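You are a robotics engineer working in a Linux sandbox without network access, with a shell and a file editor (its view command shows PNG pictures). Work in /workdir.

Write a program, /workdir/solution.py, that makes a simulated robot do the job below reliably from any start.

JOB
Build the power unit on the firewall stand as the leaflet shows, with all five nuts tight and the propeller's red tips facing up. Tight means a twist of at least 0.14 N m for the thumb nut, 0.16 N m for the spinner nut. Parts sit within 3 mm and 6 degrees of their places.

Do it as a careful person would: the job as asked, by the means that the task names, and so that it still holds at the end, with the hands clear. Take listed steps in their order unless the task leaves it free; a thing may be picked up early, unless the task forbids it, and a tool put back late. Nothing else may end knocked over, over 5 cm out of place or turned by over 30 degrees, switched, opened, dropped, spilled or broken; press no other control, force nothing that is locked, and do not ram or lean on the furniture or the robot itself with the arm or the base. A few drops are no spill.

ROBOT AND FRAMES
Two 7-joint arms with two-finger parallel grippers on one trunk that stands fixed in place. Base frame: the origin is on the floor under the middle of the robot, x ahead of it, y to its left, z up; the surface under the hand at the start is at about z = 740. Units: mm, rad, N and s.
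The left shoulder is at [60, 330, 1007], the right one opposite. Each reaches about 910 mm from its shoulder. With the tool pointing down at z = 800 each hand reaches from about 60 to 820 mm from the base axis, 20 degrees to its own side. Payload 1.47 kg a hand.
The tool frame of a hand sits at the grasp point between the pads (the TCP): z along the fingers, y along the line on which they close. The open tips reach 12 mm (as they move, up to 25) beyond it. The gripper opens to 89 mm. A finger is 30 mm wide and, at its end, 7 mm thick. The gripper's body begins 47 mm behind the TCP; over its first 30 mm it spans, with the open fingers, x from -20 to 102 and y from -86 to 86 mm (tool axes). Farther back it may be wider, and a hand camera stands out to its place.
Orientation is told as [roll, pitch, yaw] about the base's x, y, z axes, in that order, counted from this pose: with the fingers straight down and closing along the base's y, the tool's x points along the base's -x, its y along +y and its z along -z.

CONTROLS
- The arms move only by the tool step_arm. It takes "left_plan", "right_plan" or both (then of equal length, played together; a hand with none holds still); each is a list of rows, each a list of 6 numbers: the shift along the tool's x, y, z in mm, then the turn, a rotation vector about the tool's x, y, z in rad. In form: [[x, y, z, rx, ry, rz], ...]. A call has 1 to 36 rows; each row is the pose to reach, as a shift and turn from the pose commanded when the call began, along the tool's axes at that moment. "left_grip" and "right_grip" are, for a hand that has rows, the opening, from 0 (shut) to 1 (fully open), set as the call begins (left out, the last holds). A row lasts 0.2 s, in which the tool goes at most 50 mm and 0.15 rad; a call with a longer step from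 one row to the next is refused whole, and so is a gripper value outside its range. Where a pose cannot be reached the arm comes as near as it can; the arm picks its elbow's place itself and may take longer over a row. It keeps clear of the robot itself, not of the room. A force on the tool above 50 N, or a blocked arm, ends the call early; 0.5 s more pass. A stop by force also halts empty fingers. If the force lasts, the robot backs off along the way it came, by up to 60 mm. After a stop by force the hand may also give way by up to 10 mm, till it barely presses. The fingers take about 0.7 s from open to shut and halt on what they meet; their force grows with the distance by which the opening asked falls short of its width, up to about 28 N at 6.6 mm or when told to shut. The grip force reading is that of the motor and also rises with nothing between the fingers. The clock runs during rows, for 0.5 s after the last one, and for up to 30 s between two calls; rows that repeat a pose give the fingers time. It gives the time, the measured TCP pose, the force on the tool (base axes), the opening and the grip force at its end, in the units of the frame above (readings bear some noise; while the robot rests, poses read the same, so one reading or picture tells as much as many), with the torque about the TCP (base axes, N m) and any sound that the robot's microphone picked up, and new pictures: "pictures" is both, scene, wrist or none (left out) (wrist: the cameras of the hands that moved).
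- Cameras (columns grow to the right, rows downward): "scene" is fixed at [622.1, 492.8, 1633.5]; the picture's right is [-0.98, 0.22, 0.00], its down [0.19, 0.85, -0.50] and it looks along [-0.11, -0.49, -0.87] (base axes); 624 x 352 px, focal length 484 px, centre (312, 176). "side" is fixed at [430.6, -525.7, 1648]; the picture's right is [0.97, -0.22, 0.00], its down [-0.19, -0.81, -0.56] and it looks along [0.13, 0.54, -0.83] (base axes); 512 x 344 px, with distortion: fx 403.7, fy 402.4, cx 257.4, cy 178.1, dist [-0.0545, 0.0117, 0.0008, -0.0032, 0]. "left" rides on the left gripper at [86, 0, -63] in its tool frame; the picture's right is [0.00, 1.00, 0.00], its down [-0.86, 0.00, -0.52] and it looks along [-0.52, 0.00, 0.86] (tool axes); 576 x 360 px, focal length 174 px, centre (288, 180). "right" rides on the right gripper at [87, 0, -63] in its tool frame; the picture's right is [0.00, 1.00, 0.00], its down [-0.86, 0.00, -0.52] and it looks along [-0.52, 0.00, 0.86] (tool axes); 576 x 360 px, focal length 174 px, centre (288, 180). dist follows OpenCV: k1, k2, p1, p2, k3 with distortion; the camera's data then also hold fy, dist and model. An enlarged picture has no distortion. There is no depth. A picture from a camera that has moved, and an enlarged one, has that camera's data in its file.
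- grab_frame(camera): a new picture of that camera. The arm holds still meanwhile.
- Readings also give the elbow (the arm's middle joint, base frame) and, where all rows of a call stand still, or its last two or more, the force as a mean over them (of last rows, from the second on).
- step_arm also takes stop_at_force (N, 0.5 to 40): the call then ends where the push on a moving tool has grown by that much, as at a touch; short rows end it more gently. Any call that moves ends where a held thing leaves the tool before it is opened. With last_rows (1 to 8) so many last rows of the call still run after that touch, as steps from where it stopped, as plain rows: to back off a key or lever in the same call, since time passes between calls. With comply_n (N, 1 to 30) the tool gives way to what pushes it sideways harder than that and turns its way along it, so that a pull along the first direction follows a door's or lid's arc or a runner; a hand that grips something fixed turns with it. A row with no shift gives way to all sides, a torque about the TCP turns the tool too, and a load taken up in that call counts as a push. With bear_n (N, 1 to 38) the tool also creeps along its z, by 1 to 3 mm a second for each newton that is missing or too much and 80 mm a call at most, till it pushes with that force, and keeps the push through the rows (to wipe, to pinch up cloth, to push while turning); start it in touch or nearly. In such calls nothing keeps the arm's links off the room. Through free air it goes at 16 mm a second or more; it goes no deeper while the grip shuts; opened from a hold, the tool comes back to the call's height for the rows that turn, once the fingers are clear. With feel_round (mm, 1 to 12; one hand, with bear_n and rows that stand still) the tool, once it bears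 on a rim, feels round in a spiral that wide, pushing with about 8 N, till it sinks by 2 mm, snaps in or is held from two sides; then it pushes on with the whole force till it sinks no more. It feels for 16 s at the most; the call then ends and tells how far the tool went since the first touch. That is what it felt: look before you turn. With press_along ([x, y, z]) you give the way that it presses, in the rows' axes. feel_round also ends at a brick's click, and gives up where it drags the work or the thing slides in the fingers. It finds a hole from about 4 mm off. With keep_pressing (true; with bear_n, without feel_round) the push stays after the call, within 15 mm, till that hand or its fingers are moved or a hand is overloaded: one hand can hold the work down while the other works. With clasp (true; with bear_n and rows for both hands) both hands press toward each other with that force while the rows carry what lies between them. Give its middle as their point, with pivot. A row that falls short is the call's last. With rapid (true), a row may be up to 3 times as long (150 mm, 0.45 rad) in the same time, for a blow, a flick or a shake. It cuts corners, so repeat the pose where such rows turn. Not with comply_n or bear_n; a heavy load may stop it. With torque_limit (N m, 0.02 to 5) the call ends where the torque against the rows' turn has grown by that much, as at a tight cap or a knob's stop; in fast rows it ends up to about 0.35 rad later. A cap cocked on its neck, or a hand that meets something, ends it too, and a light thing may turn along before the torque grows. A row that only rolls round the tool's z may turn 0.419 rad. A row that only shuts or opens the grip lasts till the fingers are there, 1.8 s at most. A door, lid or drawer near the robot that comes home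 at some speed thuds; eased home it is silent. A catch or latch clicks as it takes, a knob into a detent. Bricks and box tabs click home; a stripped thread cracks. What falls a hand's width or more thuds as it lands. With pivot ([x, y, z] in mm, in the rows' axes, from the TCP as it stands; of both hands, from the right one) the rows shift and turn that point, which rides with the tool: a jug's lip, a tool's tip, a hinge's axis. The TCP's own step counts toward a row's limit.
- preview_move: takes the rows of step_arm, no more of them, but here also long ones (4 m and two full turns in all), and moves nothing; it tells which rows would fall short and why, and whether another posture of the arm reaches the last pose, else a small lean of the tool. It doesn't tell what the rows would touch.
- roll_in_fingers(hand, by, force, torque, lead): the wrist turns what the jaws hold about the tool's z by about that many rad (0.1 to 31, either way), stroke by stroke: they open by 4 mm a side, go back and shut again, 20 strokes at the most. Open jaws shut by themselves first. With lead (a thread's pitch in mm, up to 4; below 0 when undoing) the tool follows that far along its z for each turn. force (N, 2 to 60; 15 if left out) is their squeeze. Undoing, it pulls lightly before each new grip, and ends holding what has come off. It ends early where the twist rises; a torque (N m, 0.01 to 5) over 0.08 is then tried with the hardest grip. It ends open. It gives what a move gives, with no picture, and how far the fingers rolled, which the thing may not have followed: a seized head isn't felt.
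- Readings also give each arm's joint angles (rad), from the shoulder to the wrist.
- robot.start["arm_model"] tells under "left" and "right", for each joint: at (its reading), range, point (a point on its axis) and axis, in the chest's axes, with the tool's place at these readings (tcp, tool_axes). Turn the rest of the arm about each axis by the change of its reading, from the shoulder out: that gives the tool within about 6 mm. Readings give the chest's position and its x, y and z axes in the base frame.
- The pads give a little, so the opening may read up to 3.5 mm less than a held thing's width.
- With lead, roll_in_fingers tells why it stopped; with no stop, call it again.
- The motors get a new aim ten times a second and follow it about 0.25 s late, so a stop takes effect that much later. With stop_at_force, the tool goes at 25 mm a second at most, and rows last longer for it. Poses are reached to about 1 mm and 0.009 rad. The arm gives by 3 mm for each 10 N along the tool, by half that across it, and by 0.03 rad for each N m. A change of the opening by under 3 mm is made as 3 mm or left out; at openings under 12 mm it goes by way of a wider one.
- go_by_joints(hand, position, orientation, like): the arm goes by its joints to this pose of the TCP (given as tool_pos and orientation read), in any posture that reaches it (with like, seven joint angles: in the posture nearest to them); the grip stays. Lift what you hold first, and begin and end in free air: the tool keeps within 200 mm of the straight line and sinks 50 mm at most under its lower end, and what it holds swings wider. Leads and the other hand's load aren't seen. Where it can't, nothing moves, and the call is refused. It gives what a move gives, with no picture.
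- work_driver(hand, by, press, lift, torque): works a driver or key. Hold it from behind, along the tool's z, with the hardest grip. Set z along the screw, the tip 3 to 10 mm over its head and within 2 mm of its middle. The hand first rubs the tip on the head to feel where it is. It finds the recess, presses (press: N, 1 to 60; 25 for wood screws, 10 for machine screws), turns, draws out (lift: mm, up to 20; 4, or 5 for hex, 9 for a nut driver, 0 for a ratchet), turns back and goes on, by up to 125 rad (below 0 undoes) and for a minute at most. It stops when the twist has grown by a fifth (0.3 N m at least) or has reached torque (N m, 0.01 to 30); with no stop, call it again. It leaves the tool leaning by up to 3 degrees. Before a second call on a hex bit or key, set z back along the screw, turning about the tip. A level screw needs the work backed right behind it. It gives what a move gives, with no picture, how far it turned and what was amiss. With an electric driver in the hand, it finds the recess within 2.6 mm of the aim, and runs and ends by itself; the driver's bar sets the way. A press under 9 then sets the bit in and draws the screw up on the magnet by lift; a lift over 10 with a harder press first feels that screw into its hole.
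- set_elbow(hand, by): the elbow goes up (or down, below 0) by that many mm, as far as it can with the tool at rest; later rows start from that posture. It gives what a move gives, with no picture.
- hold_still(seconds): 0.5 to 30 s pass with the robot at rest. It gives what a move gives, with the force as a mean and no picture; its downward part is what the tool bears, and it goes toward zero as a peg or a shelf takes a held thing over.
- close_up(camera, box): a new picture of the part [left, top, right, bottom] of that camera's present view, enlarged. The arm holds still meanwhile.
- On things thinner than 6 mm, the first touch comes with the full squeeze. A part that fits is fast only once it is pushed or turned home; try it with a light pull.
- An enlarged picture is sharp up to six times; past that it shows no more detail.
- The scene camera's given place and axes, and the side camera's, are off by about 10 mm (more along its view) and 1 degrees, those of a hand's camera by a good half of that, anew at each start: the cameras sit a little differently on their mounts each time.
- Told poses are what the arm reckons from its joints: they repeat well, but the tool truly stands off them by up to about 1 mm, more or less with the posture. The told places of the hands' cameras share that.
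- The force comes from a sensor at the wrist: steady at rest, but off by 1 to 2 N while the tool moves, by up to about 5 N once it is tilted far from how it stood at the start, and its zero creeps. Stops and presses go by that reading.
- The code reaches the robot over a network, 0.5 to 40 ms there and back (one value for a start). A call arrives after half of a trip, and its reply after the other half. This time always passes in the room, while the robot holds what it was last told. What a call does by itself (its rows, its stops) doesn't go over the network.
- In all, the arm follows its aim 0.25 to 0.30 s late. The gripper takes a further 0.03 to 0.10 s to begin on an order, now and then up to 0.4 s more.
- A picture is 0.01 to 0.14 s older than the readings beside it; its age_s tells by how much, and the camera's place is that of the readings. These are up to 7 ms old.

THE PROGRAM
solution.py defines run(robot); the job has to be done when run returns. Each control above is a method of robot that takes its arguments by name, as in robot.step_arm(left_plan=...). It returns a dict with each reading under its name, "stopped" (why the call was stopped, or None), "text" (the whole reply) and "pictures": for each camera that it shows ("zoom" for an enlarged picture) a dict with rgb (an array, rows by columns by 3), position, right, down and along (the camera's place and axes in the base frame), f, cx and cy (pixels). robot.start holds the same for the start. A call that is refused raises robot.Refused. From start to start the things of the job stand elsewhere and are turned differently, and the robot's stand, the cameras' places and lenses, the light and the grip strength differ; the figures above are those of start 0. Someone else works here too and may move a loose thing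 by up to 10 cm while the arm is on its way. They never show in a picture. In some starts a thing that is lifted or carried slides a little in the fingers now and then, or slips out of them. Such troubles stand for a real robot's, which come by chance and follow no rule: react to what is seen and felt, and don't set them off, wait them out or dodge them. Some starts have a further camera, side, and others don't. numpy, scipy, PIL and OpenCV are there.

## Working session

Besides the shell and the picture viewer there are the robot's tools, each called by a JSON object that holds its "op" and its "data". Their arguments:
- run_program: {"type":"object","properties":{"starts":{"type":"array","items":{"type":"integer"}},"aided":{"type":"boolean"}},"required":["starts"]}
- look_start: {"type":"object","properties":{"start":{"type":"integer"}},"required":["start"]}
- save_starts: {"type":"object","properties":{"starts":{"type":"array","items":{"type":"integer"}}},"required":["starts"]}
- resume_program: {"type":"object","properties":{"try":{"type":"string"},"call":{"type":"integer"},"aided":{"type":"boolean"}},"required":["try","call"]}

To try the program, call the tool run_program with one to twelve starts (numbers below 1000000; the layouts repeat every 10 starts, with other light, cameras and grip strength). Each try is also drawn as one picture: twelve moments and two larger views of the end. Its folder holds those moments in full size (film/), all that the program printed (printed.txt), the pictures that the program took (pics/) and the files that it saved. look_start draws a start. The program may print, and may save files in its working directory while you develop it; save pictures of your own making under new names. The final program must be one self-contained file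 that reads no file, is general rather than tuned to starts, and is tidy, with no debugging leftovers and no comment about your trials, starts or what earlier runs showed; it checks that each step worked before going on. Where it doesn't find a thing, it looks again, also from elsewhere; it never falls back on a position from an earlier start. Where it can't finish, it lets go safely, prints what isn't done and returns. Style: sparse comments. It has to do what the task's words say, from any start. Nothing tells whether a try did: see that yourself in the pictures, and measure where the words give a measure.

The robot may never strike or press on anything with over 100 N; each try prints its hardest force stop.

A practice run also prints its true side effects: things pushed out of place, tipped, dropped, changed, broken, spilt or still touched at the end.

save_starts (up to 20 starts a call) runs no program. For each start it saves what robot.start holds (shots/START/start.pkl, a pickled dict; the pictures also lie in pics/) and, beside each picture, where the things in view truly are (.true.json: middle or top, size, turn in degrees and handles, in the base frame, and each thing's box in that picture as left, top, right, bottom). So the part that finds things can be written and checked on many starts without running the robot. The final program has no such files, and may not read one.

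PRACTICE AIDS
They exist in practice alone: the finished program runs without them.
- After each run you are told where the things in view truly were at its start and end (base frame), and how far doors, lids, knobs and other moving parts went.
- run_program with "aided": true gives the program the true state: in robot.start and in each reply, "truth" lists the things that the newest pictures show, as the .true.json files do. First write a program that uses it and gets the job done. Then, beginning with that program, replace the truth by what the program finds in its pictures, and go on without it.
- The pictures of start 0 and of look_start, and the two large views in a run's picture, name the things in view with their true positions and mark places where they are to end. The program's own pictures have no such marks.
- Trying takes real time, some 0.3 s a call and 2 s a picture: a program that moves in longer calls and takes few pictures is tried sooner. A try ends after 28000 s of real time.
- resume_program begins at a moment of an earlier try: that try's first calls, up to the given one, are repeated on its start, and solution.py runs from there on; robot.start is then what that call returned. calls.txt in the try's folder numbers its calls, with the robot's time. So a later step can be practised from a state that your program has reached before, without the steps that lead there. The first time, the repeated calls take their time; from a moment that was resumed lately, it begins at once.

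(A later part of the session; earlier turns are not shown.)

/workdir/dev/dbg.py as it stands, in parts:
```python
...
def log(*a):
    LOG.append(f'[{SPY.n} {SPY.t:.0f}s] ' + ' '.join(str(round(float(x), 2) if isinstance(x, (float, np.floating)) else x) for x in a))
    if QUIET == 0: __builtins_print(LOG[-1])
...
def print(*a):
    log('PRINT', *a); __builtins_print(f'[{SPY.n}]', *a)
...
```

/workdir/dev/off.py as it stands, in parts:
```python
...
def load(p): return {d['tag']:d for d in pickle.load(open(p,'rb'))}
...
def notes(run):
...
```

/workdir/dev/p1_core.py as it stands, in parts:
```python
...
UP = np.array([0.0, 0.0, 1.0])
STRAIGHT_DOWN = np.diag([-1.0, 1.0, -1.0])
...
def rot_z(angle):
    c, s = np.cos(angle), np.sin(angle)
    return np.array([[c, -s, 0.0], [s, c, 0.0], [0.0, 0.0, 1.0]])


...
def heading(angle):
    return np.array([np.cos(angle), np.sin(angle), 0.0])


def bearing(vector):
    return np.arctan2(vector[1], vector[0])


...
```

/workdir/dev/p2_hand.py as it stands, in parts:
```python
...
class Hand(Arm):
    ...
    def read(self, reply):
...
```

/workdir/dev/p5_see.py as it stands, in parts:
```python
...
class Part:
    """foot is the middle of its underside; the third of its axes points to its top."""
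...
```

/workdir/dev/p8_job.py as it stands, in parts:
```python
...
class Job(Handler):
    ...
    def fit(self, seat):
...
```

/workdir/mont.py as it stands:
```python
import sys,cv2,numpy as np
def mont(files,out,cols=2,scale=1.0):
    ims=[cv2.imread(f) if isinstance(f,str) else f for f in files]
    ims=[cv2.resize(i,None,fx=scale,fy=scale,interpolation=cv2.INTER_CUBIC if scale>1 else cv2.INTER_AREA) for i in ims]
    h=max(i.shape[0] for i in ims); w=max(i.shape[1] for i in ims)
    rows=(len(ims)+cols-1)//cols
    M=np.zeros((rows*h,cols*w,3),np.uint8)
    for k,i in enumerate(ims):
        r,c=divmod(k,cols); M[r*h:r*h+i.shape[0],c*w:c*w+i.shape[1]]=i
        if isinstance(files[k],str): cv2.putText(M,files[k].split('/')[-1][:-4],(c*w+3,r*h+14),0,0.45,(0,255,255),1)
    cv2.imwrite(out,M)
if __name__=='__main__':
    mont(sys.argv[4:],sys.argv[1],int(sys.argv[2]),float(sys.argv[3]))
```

View /tmp/m.png

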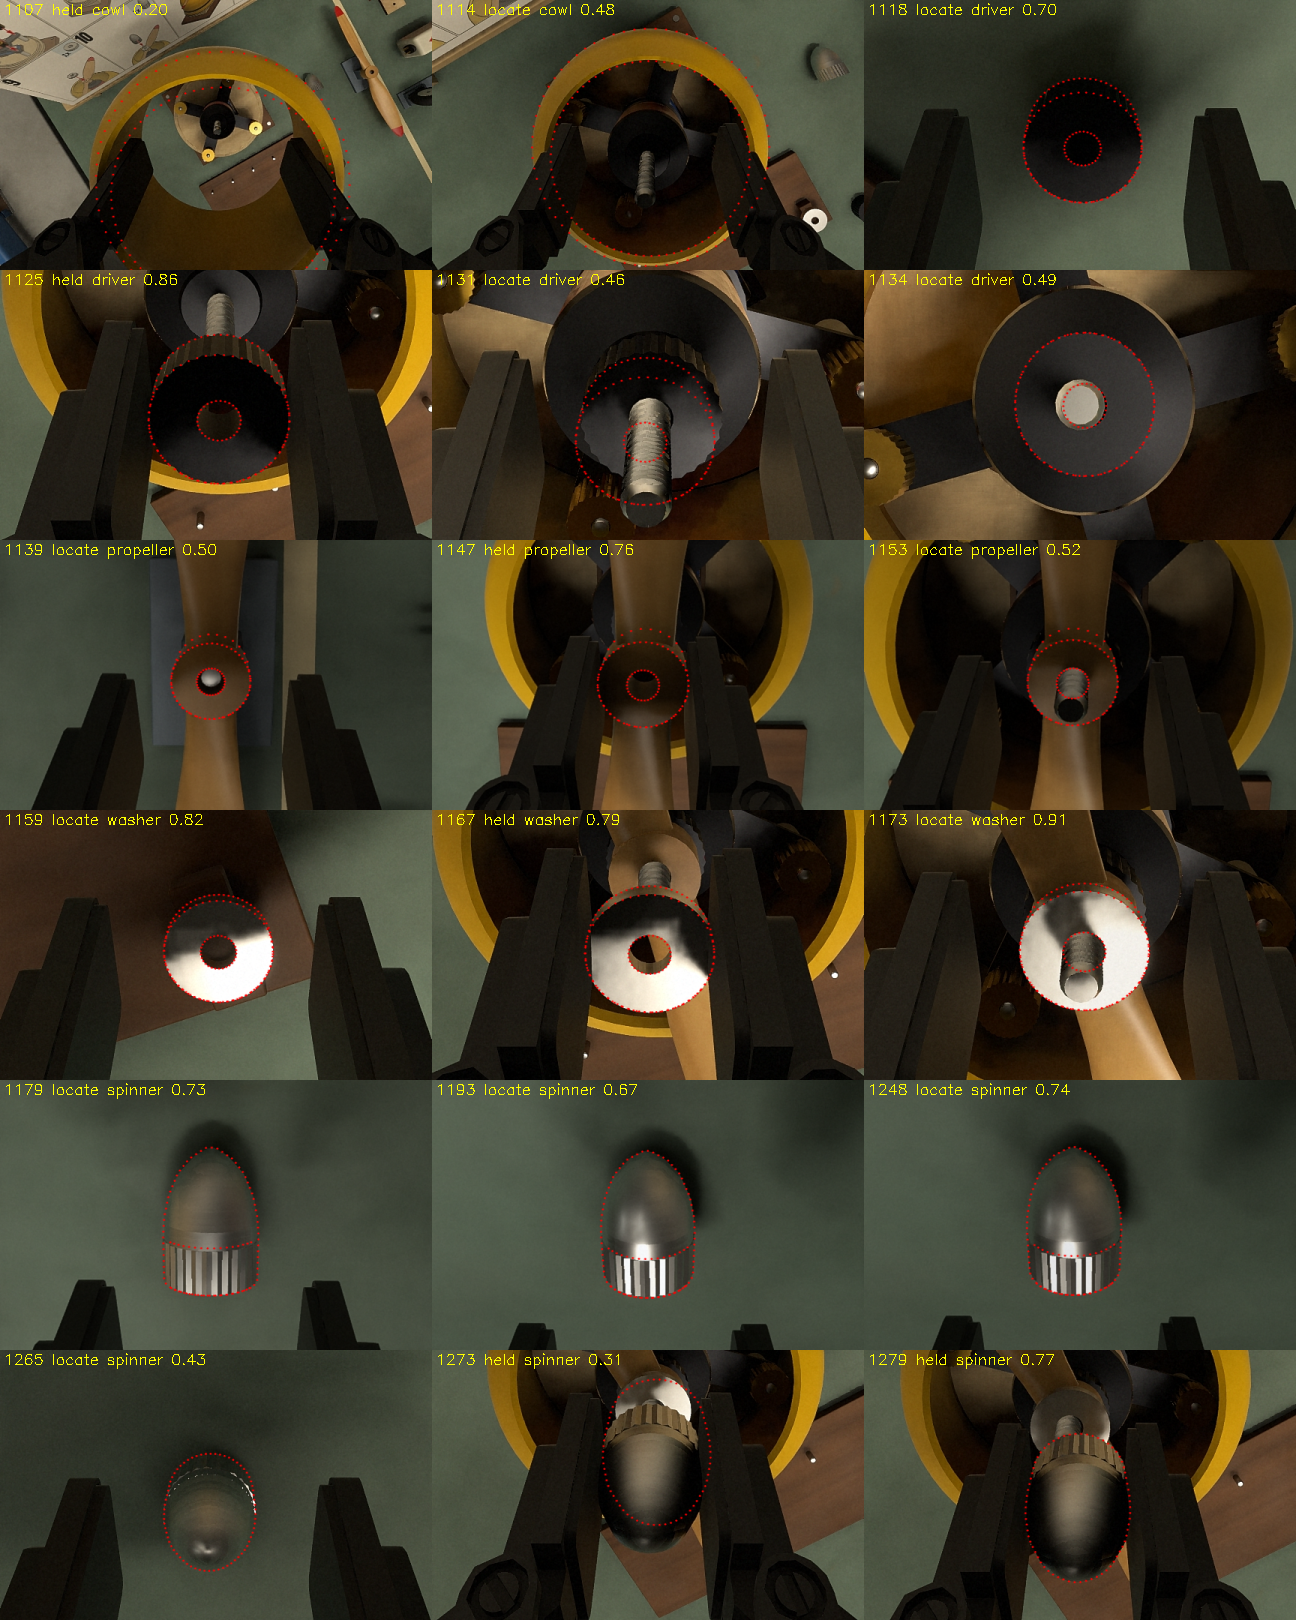

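```bash
cd /workdir/dev; cat > t_held.py <<'E'
exec(open("off.py").read())
import re
def cases(pattern):
    for run in sorted(glob.glob(f'/workdir/runs/{pattern}')):
        run=run.split('/')[-1]; C=pickle.load(open(f'/workdir/runs/{run}/calls.pkl','rb'))
        L={int(l[1:].split()[0]):l for l in open(f'/workdir/runs/{run}/log.txt') if '] held ' in l}
        for d in notes(run):
            if d['tag']!='held' or d['n'] not in L: continue
            l=L[d['n']]; m=re.findall(r'\[([-\d. e+]+)\]',l)
            if 'ERR' not in l: continue
            delta=np.array(m[0].split(),float); err=np.array(m[-1].split(),float)
            n,a,r=C[d['n']-1]; h=a['camera']
            r=next(c[2] for c in C[d['n']-1::-1] if h+'_tool_pos' in c[2])
            A=Rotation.from_euler('xyz',r[h+'_orientation']).as_matrix()@STRAIGHT_DOWN; yaw=bearing(A[:,1])-np.pi/2
            p=Part(d['kind'],d['foot']); p.axes=d['axes']; true=p.middle-err
            prior=d['foot']-A@delta if delta.any() else true-UP*p.height/2+3*heading(yaw)
            yield run,d,yaw,prior,p.yaw,true,err,int(re.search(r't(\d+)',l.split('ERR')[1]).group(1))
def measure(part,view,yaw,pen=0.02,doubt2=0.08):
    turn,fits=0.03*(part.kind in('controller','motor')),[]
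    foot,axes=part.foot,part.axes
    for slide in np.arange(-7.5,7.6,1.5):
        for spread,doubt in (([1.5,1.5,0,0,0,turn],0.0),([1.5,1.5,2,0.004,0.05,turn],doubt2)):
            part.foot,part.axes=foot+slide*heading(yaw),axes
            share=part.fit(view,spread,rot_z(yaw))
            fits.append((share-doubt-pen*np.linalg.norm(part.foot-foot),part.foot,part.axes))
    share,part.foot,part.axes=max(fits,key=lambda f:f[0]); return share
if __name__=='__main__':
  import time; t0=time.time()
  for run,d,yaw,prior,pyaw,true,err,tt in cases(sys.argv[1]):
    out=[]
    for pert in ([0,0,0],[4,0,0],[0,0,3]):
        p=Part(d['kind'],prior+rot_z(yaw)@pert,pyaw); s=measure(p,d['v'],yaw); out.append((s,p.middle-true))
    p=Part(d['kind'],prior,pyaw)
    print(run[-2:],d['n'],d['kind'][:5],'t',tt,'prior',(p.middle-true).round(1),'old %.2f'%d['share'],err,'|',' '.join('%.2f %s'%(s,e.round(1)) for s,e in out),flush=True)
  print(time.time()-t0)
E
(OMP_NUM_THREADS=1 python3 t_held.py '011_start4[0-4]' > /tmp/h1.txt &  OMP_NUM_THREADS=1 python3 t_held.py '011_start4[5-9]' > /tmp/h2.txt; wait); cat /tmp/h1.txt /tmp/h2.txt | sed 's/  */ /g'
```

```text
40 91 contr t 0 prior [ 0.8 -1.1 0.1] old 0.85 [-1.2 -0.5 0.1] | 0.83 [-1.2 -0.5 0.1] 0.84 [-1.2 -0.5 0.1] 0.71 [-1.4 -0.5 -0.1]
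40 111 stand t 0 prior [ 0.6 -0.7 -0.4] old 0.78 [-0.7 -1.7 -0.4] | 0.61 [-0.6 -1.6 -0.4] 0.68 [-0.7 -1.7 -0.4] 0.57 [ 1.6 -2.1 2.6]
40 131 stand t 1 prior [-1.7 -1.3 -0.1] old 0.80 [-1.7 -0.5 -0.1] | 0.78 [-1.7 -0.5 -0.1] 0.71 [-1.7 -0.5 -0.1] 0.69 [-1.2 -0.3 0.3]
40 150 stand t 0 prior [ 0.8 -1. -0.6] old 0.81 [-0.4 -2.1 -0.6] | 0.82 [-0.4 -2.1 -0.6] 0.39 [-2.9 1.3 -0.6] 0.47 [ 1.8 -3.2 1.4]
40 168 stand t 0 prior [-1.5 -1.2 -0.3] old 0.78 [-2.2 -0.3 -0.3] | 0.77 [-2.2 -0.3 -0.3] 0.70 [-2.2 -0.3 -0.3] 0.65 [-1.8 -0.1 0.1]
40 185 motor t 0 prior [-0.9 -1.7 -0.1] old 0.71 [-1. -0.1 -0.1] | 0.68 [-1. -0.1 -0.1] 0.61 [-1. -0.1 -0.1] 0.57 [-1. -0.3 -0.4]
40 204 nut t 1 prior [ 0.3 -0.8 0. ] old 0.66 [-0.3 -2.3 -0. ] | 0.62 [-0.4 -2.1 0. ] 0.59 [-0.4 -2.2 0. ] 0.54 [ 0.2 -2. 0.7]
40 588 nut t 1 prior [ 0.5 -0.3 -0.1] old 0.75 [-1. -0. -0.1] | 0.74 [-1. -0. -0.1] 0.70 [-1. 0. -0.1] 0.61 [-0.9 -0. 0. ]
41 260 contr t 0 prior [-0.3 0.7 -0.2] old 0.65 [-0.2 1.4 -0.2] | 0.66 [-0.2 1.4 -0.2] 0.66 [-2.1 0.7 -2.1] 0.51 [2.4 0.3 1.2]
41 278 stand t 0 prior [-0.1 0. 0.1] old 0.80 [-0.5 1.1 0.1] | 0.78 [-0.5 1.1 0.1] 0.72 [-0.5 1.1 0.1] 0.66 [-0.8 0.9 -0.5]
41 296 stand t 1 prior [-0. -0.3 -0.1] old 0.79 [-0.3 0.8 -0.1] | 0.76 [-0.4 0.8 -0.1] 0.70 [-0.4 0.8 -0.1] 0.65 [-0.3 0.8 -0.1]
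41 316 stand t 0 prior [ 0. -0.4 0.1] old 0.75 [ 0. -1.4 0.1] | 0.75 [ 0. -1.4 0.1] 0.69 [ 0. -1.4 0.1] 0.62 [-0.4 -1.1 -0.3]
41 376 stand t 0 prior [ 0.2 -0.5 -0.3] old 0.43 [ 0.6 0.1 -0.3] | 0.70 [ 0.2 -1. -0.3] 0.61 [ 0.2 -1. -0.3] 0.56 [ 0.2 -1. -0.4]
41 398 motor t 0 prior [-3. -0.5 0. ] old 0.23 [-3.7 -1.7 0.4] | 0.47 [-0.7 1.1 -0. ] 0.40 [-0.7 1.1 -0. ] 0.35 [0.8 1.2 1. ]
41 416 nut t 1 prior [ 0.9 1.2 -2.1] old 0.52 [-0.5 1.3 0. ] | 0.47 [-0.5 1.3 0. ] 0.49 [-1.8 -0.1 -2.1] 0.53 [-0. 1.9 0.9]
42 89 contr t 0 prior [ 0.8 -0.5 0.2] old 0.94 [ 2.3 -0.2 0.2] | 0.90 [ 2.3 -0.2 0.2] 0.83 [ 2.3 -0.2 0.2] 0.79 [ 2.2 -0.2 0. ]
42 106 stand t 1 prior [ 1.6 -0.2 0.2] old 0.83 [1.5 0.3 0.2] | 0.81 [1.6 0.3 0.2] 0.73 [1.6 0.3 0.2] 0.65 [ 1.2 0.4 -1. ]
42 124 stand t 1 prior [0.1 0. 0.3] old 0.81 [ 1. -1.5 0.3] | 0.77 [ 1. -1.5 0.3] 0.17 [-3.1 -1.3 0.3] 0.18 [0.1 0.4 3.3]
42 142 stand t 0 prior [ 1.7 0.1 -0.5] old 0.79 [ 1.6 0.3 -0.5] | 0.79 [ 1.6 0.3 -0.5] 0.71 [ 1.6 0.3 -0.5] 0.65 [ 1.8 0.3 -0.4]
42 161 stand t 1 prior [-0.6 -1.5 0.4] old 0.72 [ 0.5 -2.9 0.4] | 0.55 [ 0.3 -2.6 0.4] 0.54 [ 0.4 -2.8 0.4] 0.36 [ 1.5 -1.9 1.7]
42 179 motor t 0 prior [ 0.6 -0.7 0.7] old 0.74 [ 0.6 -1.8 0.7] | 0.71 [ 0.7 -1.8 0.7] 0.66 [ 0.7 -1.8 0.7] 0.58 [ 0.4 -2.1 0.4]
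42 198 nut t 2 prior [ 0.4 -0.7 -0.3] old 0.73 [ 0.7 0.6 -0.3] | 0.70 [ 0.7 0.6 -0.3] 0.67 [ 0.7 0.6 -0.3] 0.68 [ 0.7 0.4 -1.5]
43 120 contr t 0 prior [ 0.6 -0.3 -0.1] old 0.72 [-0.6 0.2 -1.9] | 0.63 [ 0.3 -0.2 -0.9] 0.55 [ 0.2 -0.2 -1. ] 0.53 [ 3.2 -0.3 2.9]
43 142 stand t 0 prior [-0.7 0.2 0.6] old 0.80 [-0.8 -0.3 0.6] | 0.78 [-0.8 -0.3 0.6] 0.72 [-1.5 0.1 -0.7] 0.72 [-1.5 0.1 -0.6]
43 162 stand t 0 prior [1.7 0.1 0.1] old 0.83 [0.9 0.6 0.1] | 0.83 [0.9 0.6 0.1] 0.78 [0.9 0.6 0.1] 0.70 [1. 0.6 0.3]
43 181 stand t 0 prior [-0.3 0.7 -0.7] old 0.79 [-0.6 0.4 -0.7] | 0.77 [-0.6 0.4 -0.7] 0.70 [-4.1 2.4 -3.4] 0.64 [-0.1 0.1 -0.2]
43 200 stand t 0 prior [ 0.9 -0.5 -0.7] old 0.78 [ 0.4 0.1 -0.7] | 0.82 [ 0.4 0.2 -0.7] 0.77 [ 0.5 0.2 -0.7] 0.66 [1.2 0.5 0.1]
43 218 motor t 1 prior [1. 0.5 0.1] old 0.57 [1.1 1. 0.1] | 0.57 [1.3 1. 0.1] 0.49 [1.3 1. 0.1] 0.45 [2.7 1.3 1.5]
43 237 nut t 0 prior [-0.6 0.2 0.2] old 0.58 [-1.6 0.5 -0.5] | 0.57 [-1.4 0.4 0.2] 0.51 [-1.4 0.3 0.2] 0.48 [-0.2 -0.1 3.2]
44 91 contr t 0 prior [-0.2 -0. -0.4] old 0.88 [ 0.4 -0.7 -0.4] | 0.88 [ 0.4 -0.7 -0.4] 0.81 [ 0.4 -0.7 -0.4] 0.81 [ 0.2 -0.7 -0.7]
44 111 stand t 0 prior [ 0.6 -0.7 -0.3] old 0.81 [-0.1 -1.1 -0.3] | 0.80 [-0.2 -1.1 -0.3] 0.74 [-0.2 -1.1 -0.3] 0.66 [-0.3 -1. -0.6]
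44 131 stand t 1 prior [-0.2 0.3 -0.5] old 0.71 [ 0.1 -0.7 -0.5] | 0.71 [ 0.1 -0.7 -0.5] 0.63 [ 0.1 -0.7 -0.5] 0.60 [-0. -0.7 -0.8]
44 148 stand t 0 prior [-0.9 -0.3 0.3] old 0.75 [-0.8 -1.3 0.3] | 0.75 [-0.8 -1.2 0.3] 0.68 [-0.8 -1.2 0.3] 0.65 [-0.5 -1.2 0.6]
44 166 stand t 0 prior [-0.8 -0.5 0.3] old 0.76 [-0.8 -1.3 0.3] | 0.75 [-0.8 -1.3 0.3] 0.70 [-0.8 -1.2 0.3] 0.63 [-0.3 -1.1 0.8]
44 184 motor t 0 prior [-0.6 -0.3 -0.1] old 0.67 [ 0.3 -0.5 -0.1] | 0.66 [ 0.2 -0.5 -0.1] 0.58 [ 0.2 -0.6 -0.1] 0.52 [ 0.3 -0.6 -0.2]
44 202 nut t 0 prior [ 0.6 -0.3 -0.1] old 0.62 [ 0.2 -1.1 -0.1] | 0.58 [ 0.2 -1.1 -0.1] 0.54 [ 0.2 -1.1 -0.1] 0.49 [ 0.5 -0.8 0.4]
44 404 nut t 1 prior [-0.3 0.3 -0.7] old 0.59 [-1.1 -0.8 -0.7] | 0.59 [-0.9 -0.6 -0.7] 0.52 [-1. -0.7 -0.7] 0.54 [-0.3 -1.2 0.4]
16.1801974773407
45 106 contr t 0 prior [1.6 0.3 0.1] old 0.74 [1.5 1. 0.1] | 0.73 [1.5 1. 0.1] 0.66 [-0.3 0.5 -1.6] 0.52 [3.5 0.3 3.1]
45 124 stand t 1 prior [1.3 1.1 0.1] old 0.35 [-2.6 -1.4 0.1] | 0.78 [1.6 1. 0.1] 0.71 [1.6 1. 0.1] 0.64 [ 1.4 0.9 -0.4]
45 146 stand t 1 prior [1.2 0.9 0.1] old 0.78 [1.4 1. 0.1] | 0.78 [1.4 1. 0.1] 0.71 [1.4 1. 0.1] 0.62 [ 1. 0.8 -1.2]
45 165 stand t 0 prior [ 0. -0. -0.3] old 0.75 [-0.1 0.8 -0.3] | 0.73 [-0.1 0.8 -0.3] 0.68 [-0.1 0.8 -0.3] 0.60 [0.4 0.4 0.2]
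45 183 stand t 0 prior [ 0.7 0.9 -0.1] old 0.75 [ 0.6 1. -0.1] | 0.77 [ 0.6 1. -0.1] 0.69 [ 0.6 1. -0.1] 0.61 [ 0.4 1. -0.3]
45 200 motor t 0 prior [0.9 0.7 0.1] old 0.58 [1.3 0.8 0.1] | 0.58 [1.3 0.8 0.1] 0.50 [1.3 0.8 0.1] 0.45 [1.6 0.5 3.1]
45 218 nut t 0 prior [ 0.5 1.1 -0.3] old 0.65 [ 1.2 1.2 -0.3] | 0.64 [ 1.2 1.2 -0.3] 0.55 [ 1.1 1.3 -0.3] 0.50 [ 1.1 1.3 -0.4]
45 694 nut t 0 prior [ 0.8 -0.8 -0. ] old 0.63 [1.3 0.6 0. ] | 0.64 [ 1.2 0.5 -0. ] 0.61 [ 1.2 0.5 -0. ] 0.52 [1.5 0.4 0.3]
46 89 contr t 0 prior [-1.5 -0.9 -0.3] old 0.97 [ 0.1 -0.9 -0.3] | 0.94 [ 0.1 -0.9 -0.3] 0.86 [ 0.1 -0.9 -0.3] 0.80 [ 0.1 -0.9 -0.3]
46 105 stand t 0 prior [-0.5 -0.9 -0.7] old 0.86 [-0.9 -0.6 -0.7] | 0.85 [-0.9 -0.6 -0.7] 0.79 [-0.9 -0.6 -0.7] 0.70 [-0.9 -0.7 -0.8]
46 125 stand t 1 prior [-0.8 -0.2 -0.1] old 0.77 [ 0.4 -0.6 -0.1] | 0.75 [ 0.4 -0.6 -0.1] 0.67 [ 0.4 -0.6 -0.1] 0.65 [ 0.3 -0.5 -0.3]
46 144 stand t 0 prior [-1.1 -0.3 0. ] old 0.75 [-0.6 -0.1 -0. ] | 0.75 [-0.6 -0.1 0. ] 0.68 [-0.6 -0.1 0. ] 0.61 [-0.4 -0.2 0.2]
46 163 stand t 0 prior [-1.1 -0.1 0. ] old 0.77 [-0.4 -0.3 0. ] | 0.77 [-0.4 -0.3 0. ] 0.69 [-0.4 -0.3 0. ] 0.63 [-0.1 -0.2 0.4]
46 181 motor t 0 prior [-0. 0.5 0. ] old 0.62 [-0.2 -0.4 0. ] | 0.60 [-0.1 -0.3 0. ] 0.54 [-0.1 -0.4 0. ] 0.48 [-0.3 -0.5 0.2]
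46 200 nut t 2 prior [-0.4 -1. -0.7] old 0.55 [-0.8 -0.1 -0.7] | 0.55 [-0.8 -0.2 -0.7] 0.53 [-0.3 -0.8 1. ] 0.61 [ 0. -1.1 2.3]
46 470 nut t 1 prior [0.5 1. 0.5] old 0.67 [0.3 0.1 0.5] | 0.65 [0.3 0.1 0.5] 0.59 [0.3 0.1 0.5] 0.55 [0.4 0.1 0.6]
46 810 nut t 0 prior [-1.1 -0.2 0.4] old 0.73 [-0.7 -0.1 0.4] | 0.73 [-0.7 -0.1 0.4] 0.65 [-0.7 -0.1 0.4] 0.61 [-0.7 -0.1 0.4]
46 955 nut t 1 prior [-1.6 -0.8 0.3] old 0.75 [-0.2 -0.5 0.3] | 0.73 [-0.2 -0.5 0.3] 0.65 [-0.2 -0.5 0.3] 0.61 [ 0.2 -0.3 0.8]
46 1107 cowl t 0 prior [-2.6 1.5 0. ] old 0.20 [-4.6 -1.2 -0. ] | 0.52 [-0. -0.2 0.1] 0.43 [-0. -0.1 -0. ] 0.54 [-1.3 0.5 1.2]
46 1125 drive t 0 prior [-1.1 -0.8 0. ] old 0.86 [-0.9 -0.9 0. ] | 0.85 [-0.9 -0.9 0. ] 0.77 [-0.9 -0.9 0. ] 0.70 [-0.9 -0.9 0.1]
46 1147 prope t 0 prior [-0.6 0.4 -0.2] old 0.76 [-0.1 0. -0.2] | 0.75 [-0.1 -0. -0.2] 0.67 [-0.1 0. -0.2] 0.63 [-0. -0. -0.1]
46 1167 washe t 1 prior [-0.5 -0.6 0.1] old 0.79 [-0.7 -0.1 0.1] | 0.78 [-0.7 -0.1 0.1] 0.71 [-0.7 -0.1 0.1] 0.65 [-0.3 -0.3 0.8]
46 1273 spinn t 0 prior [-1.6 -0.1 -0.2] old 0.31 [ 4.5 -4.9 -0.2] | 0.73 [-0.7 -0.1 -0.2] 0.65 [-0.7 -0.1 -0.2] 0.60 [-0.8 -0.1 -0.2]
46 1279 spinn t 1 prior [ 4.9 -4.8 0.6] old 0.77 [-0.5 -0. 0.6] | 0.63 [-0.5 -0. 0.6] 0.70 [-0.5 -0. 0.6] 0.56 [ 0.2 -0.5 1.8]
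47 89 contr t 0 prior [0.8 0.2 0.7] old 0.83 [ 1.1 -0.2 0. ] | 0.82 [ 1.2 -0.2 0. ] 0.75 [ 1.2 -0.2 0. ] 0.76 [ 1.1 -0.2 0. ]
47 107 stand t 0 prior [ 0.1 0.1 -0.3] old 0.79 [ 0.8 0.1 -0.3] | 0.79 [ 0.8 0.1 -0.3] 0.70 [ 0.8 0.1 -0.3] 0.67 [ 0.4 0.4 -1.4]
47 125 stand t 0 prior [-0. 0.6 0.1] old 0.73 [ 0.3 -0.3 0.1] | 0.71 [ 0.3 -0.3 0.1] 0.64 [ 0.3 -0.3 0.1] 0.58 [ 0.3 -0.3 0.1]
47 143 stand t 0 prior [ 1.2 -0.3 0.4] old 0.73 [ 1.4 -0.3 0.4] | 0.74 [ 1.4 -0.3 0.4] 0.65 [ 1.4 -0.3 0.4] 0.61 [ 1.4 -0.3 0.3]
47 162 stand t 0 prior [-0.5 0.5 -0.6] old 0.80 [-0.2 -0.6 -0.6] | 0.80 [-0.2 -0.6 -0.6] 0.72 [-0.2 -0.6 -0.6] 0.66 [ 0.1 -0.5 -0.3]
47 179 motor t 0 prior [-0. 0.6 0.2] old 0.62 [ 0.2 -0.1 0.2] | 0.62 [ 0. -0.2 0.2] 0.56 [ 0. -0.2 0.2] 0.50 [-0. -0.4 -0.2]
47 197 nut t 0 prior [-0.1 -0.1 -0.7] old 0.64 [-0. -1.4 -0.7] | 0.64 [-0.2 -1.3 -0.7] 0.58 [ 0. -1.4 -0.7] 0.59 [ 0.4 -0.9 0.1]
48 91 contr t 0 prior [-0.1 -0.5 0.3] old 0.77 [-0.1 -1.4 0.3] | 0.55 [-2.4 -0.5 -2. ] 0.56 [-2.3 -0.5 -1.9] 0.62 [-0.4 -1.5 -0. ]
48 109 stand t 1 prior [ 0.1 -0.7 -0.1] old 0.85 [ 0. -1.7 -0.1] | 0.81 [-0.1 -1.7 -0.1] 0.78 [-0. -1.7 -0.1] 0.70 [-0. -1.7 -0.3]
48 127 stand t 0 prior [-0.6 -1.4 0.1] old 0.78 [ 0.3 -2.1 0.1] | 0.76 [ 0.3 -2.1 0.1] 0.69 [ 0.3 -2.1 0.1] 0.64 [ 0.1 -2.2 -0.2]
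48 146 stand t 0 prior [1.9 0. 0.3] old 0.82 [ 1.8 -0.1 0.3] | 0.82 [ 1.8 -0.1 0.3] 0.74 [-0.7 1.5 -1.8] 0.70 [1.5 0.1 0. ]
48 165 stand t 0 prior [-0.3 -0.6 0.3] old 0.85 [ 0.1 -1.6 0.3] | 0.84 [ 0.1 -1.6 0.3] 0.78 [ 0.1 -1.6 0.3] 0.71 [ 0.2 -1.5 0.4]
48 182 motor t 0 prior [ 0.1 -0.8 0.3] old 0.53 [ 0.1 -1.9 0.3] | 0.52 [ 0.1 -1.9 0.3] 0.46 [ 0.1 -1.9 0.3] 0.40 [-0.2 -1.8 -0.2]
48 199 nut t 0 prior [-0.4 -1.1 0.1] old 0.61 [-0.6 -2. 0.1] | 0.59 [-0.6 -2. 0.1] 0.54 [-0.6 -2. 0.1] 0.50 [-0.5 -1.8 0.4]
49 90 contr t 1 prior [1. 0. 0.2] old 0.80 [-0.7 1. 0.2] | 0.75 [-0.7 1. 0.2] 0.75 [-0.7 1. 0.2] 0.54 [1.4 0.6 3.2]
49 107 stand t 0 prior [0.2 0.6 0.2] old 0.82 [0.3 2. 0.2] | 0.78 [0.3 2. 0.2] 0.71 [0.3 2. 0.2] 0.61 [0.6 2.1 0.3]
49 124 stand t 0 prior [-0.5 0.5 0.6] old 0.86 [-0.3 1.4 0.6] | 0.85 [-0.3 1.4 0.6] 0.80 [-0.3 1.4 0.6] 0.72 [-0.3 1.4 0.6]
49 141 stand t 1 prior [-0.1 -0.3 0.6] old 0.85 [-0.5 0.8 0.6] | 0.82 [-0.5 0.8 0.6] 0.77 [-0.5 0.8 0.6] 0.72 [-0.3 0.8 0.8]
49 158 stand t 0 prior [-0.5 -0.4 0.1] old 0.89 [-0.2 1. 0.1] | 0.86 [-0.2 1. 0.1] 0.80 [-0.2 1. 0.1] 0.45 [ 0.3 -0.7 3.1]
49 178 motor t 0 prior [ 0.2 0.2 -0.2] old 0.67 [-0.7 1.1 -0.2] | 0.65 [-0.7 1.1 -0.2] 0.60 [-0.7 1.1 -0.2] 0.59 [-0.3 1. 2.8]
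49 196 nut t 0 prior [ 0.4 1.6 -0.2] old 0.73 [-0.2 1.8 -0.2] | 0.71 [-0.2 1.8 -0.2] 0.67 [-0.2 1.8 -0.2] 0.61 [-0.2 1.8 -0.3]
49 423 nut t 0 prior [ 0.3 -0.2 -0.1] old 0.83 [-0.6 1.2 -0.1] | 0.79 [-0.6 1.2 -0.1] 0.76 [-0.6 1.2 -0.1] 0.71 [-0.5 1.1 0.1]
18.66583228111267
```

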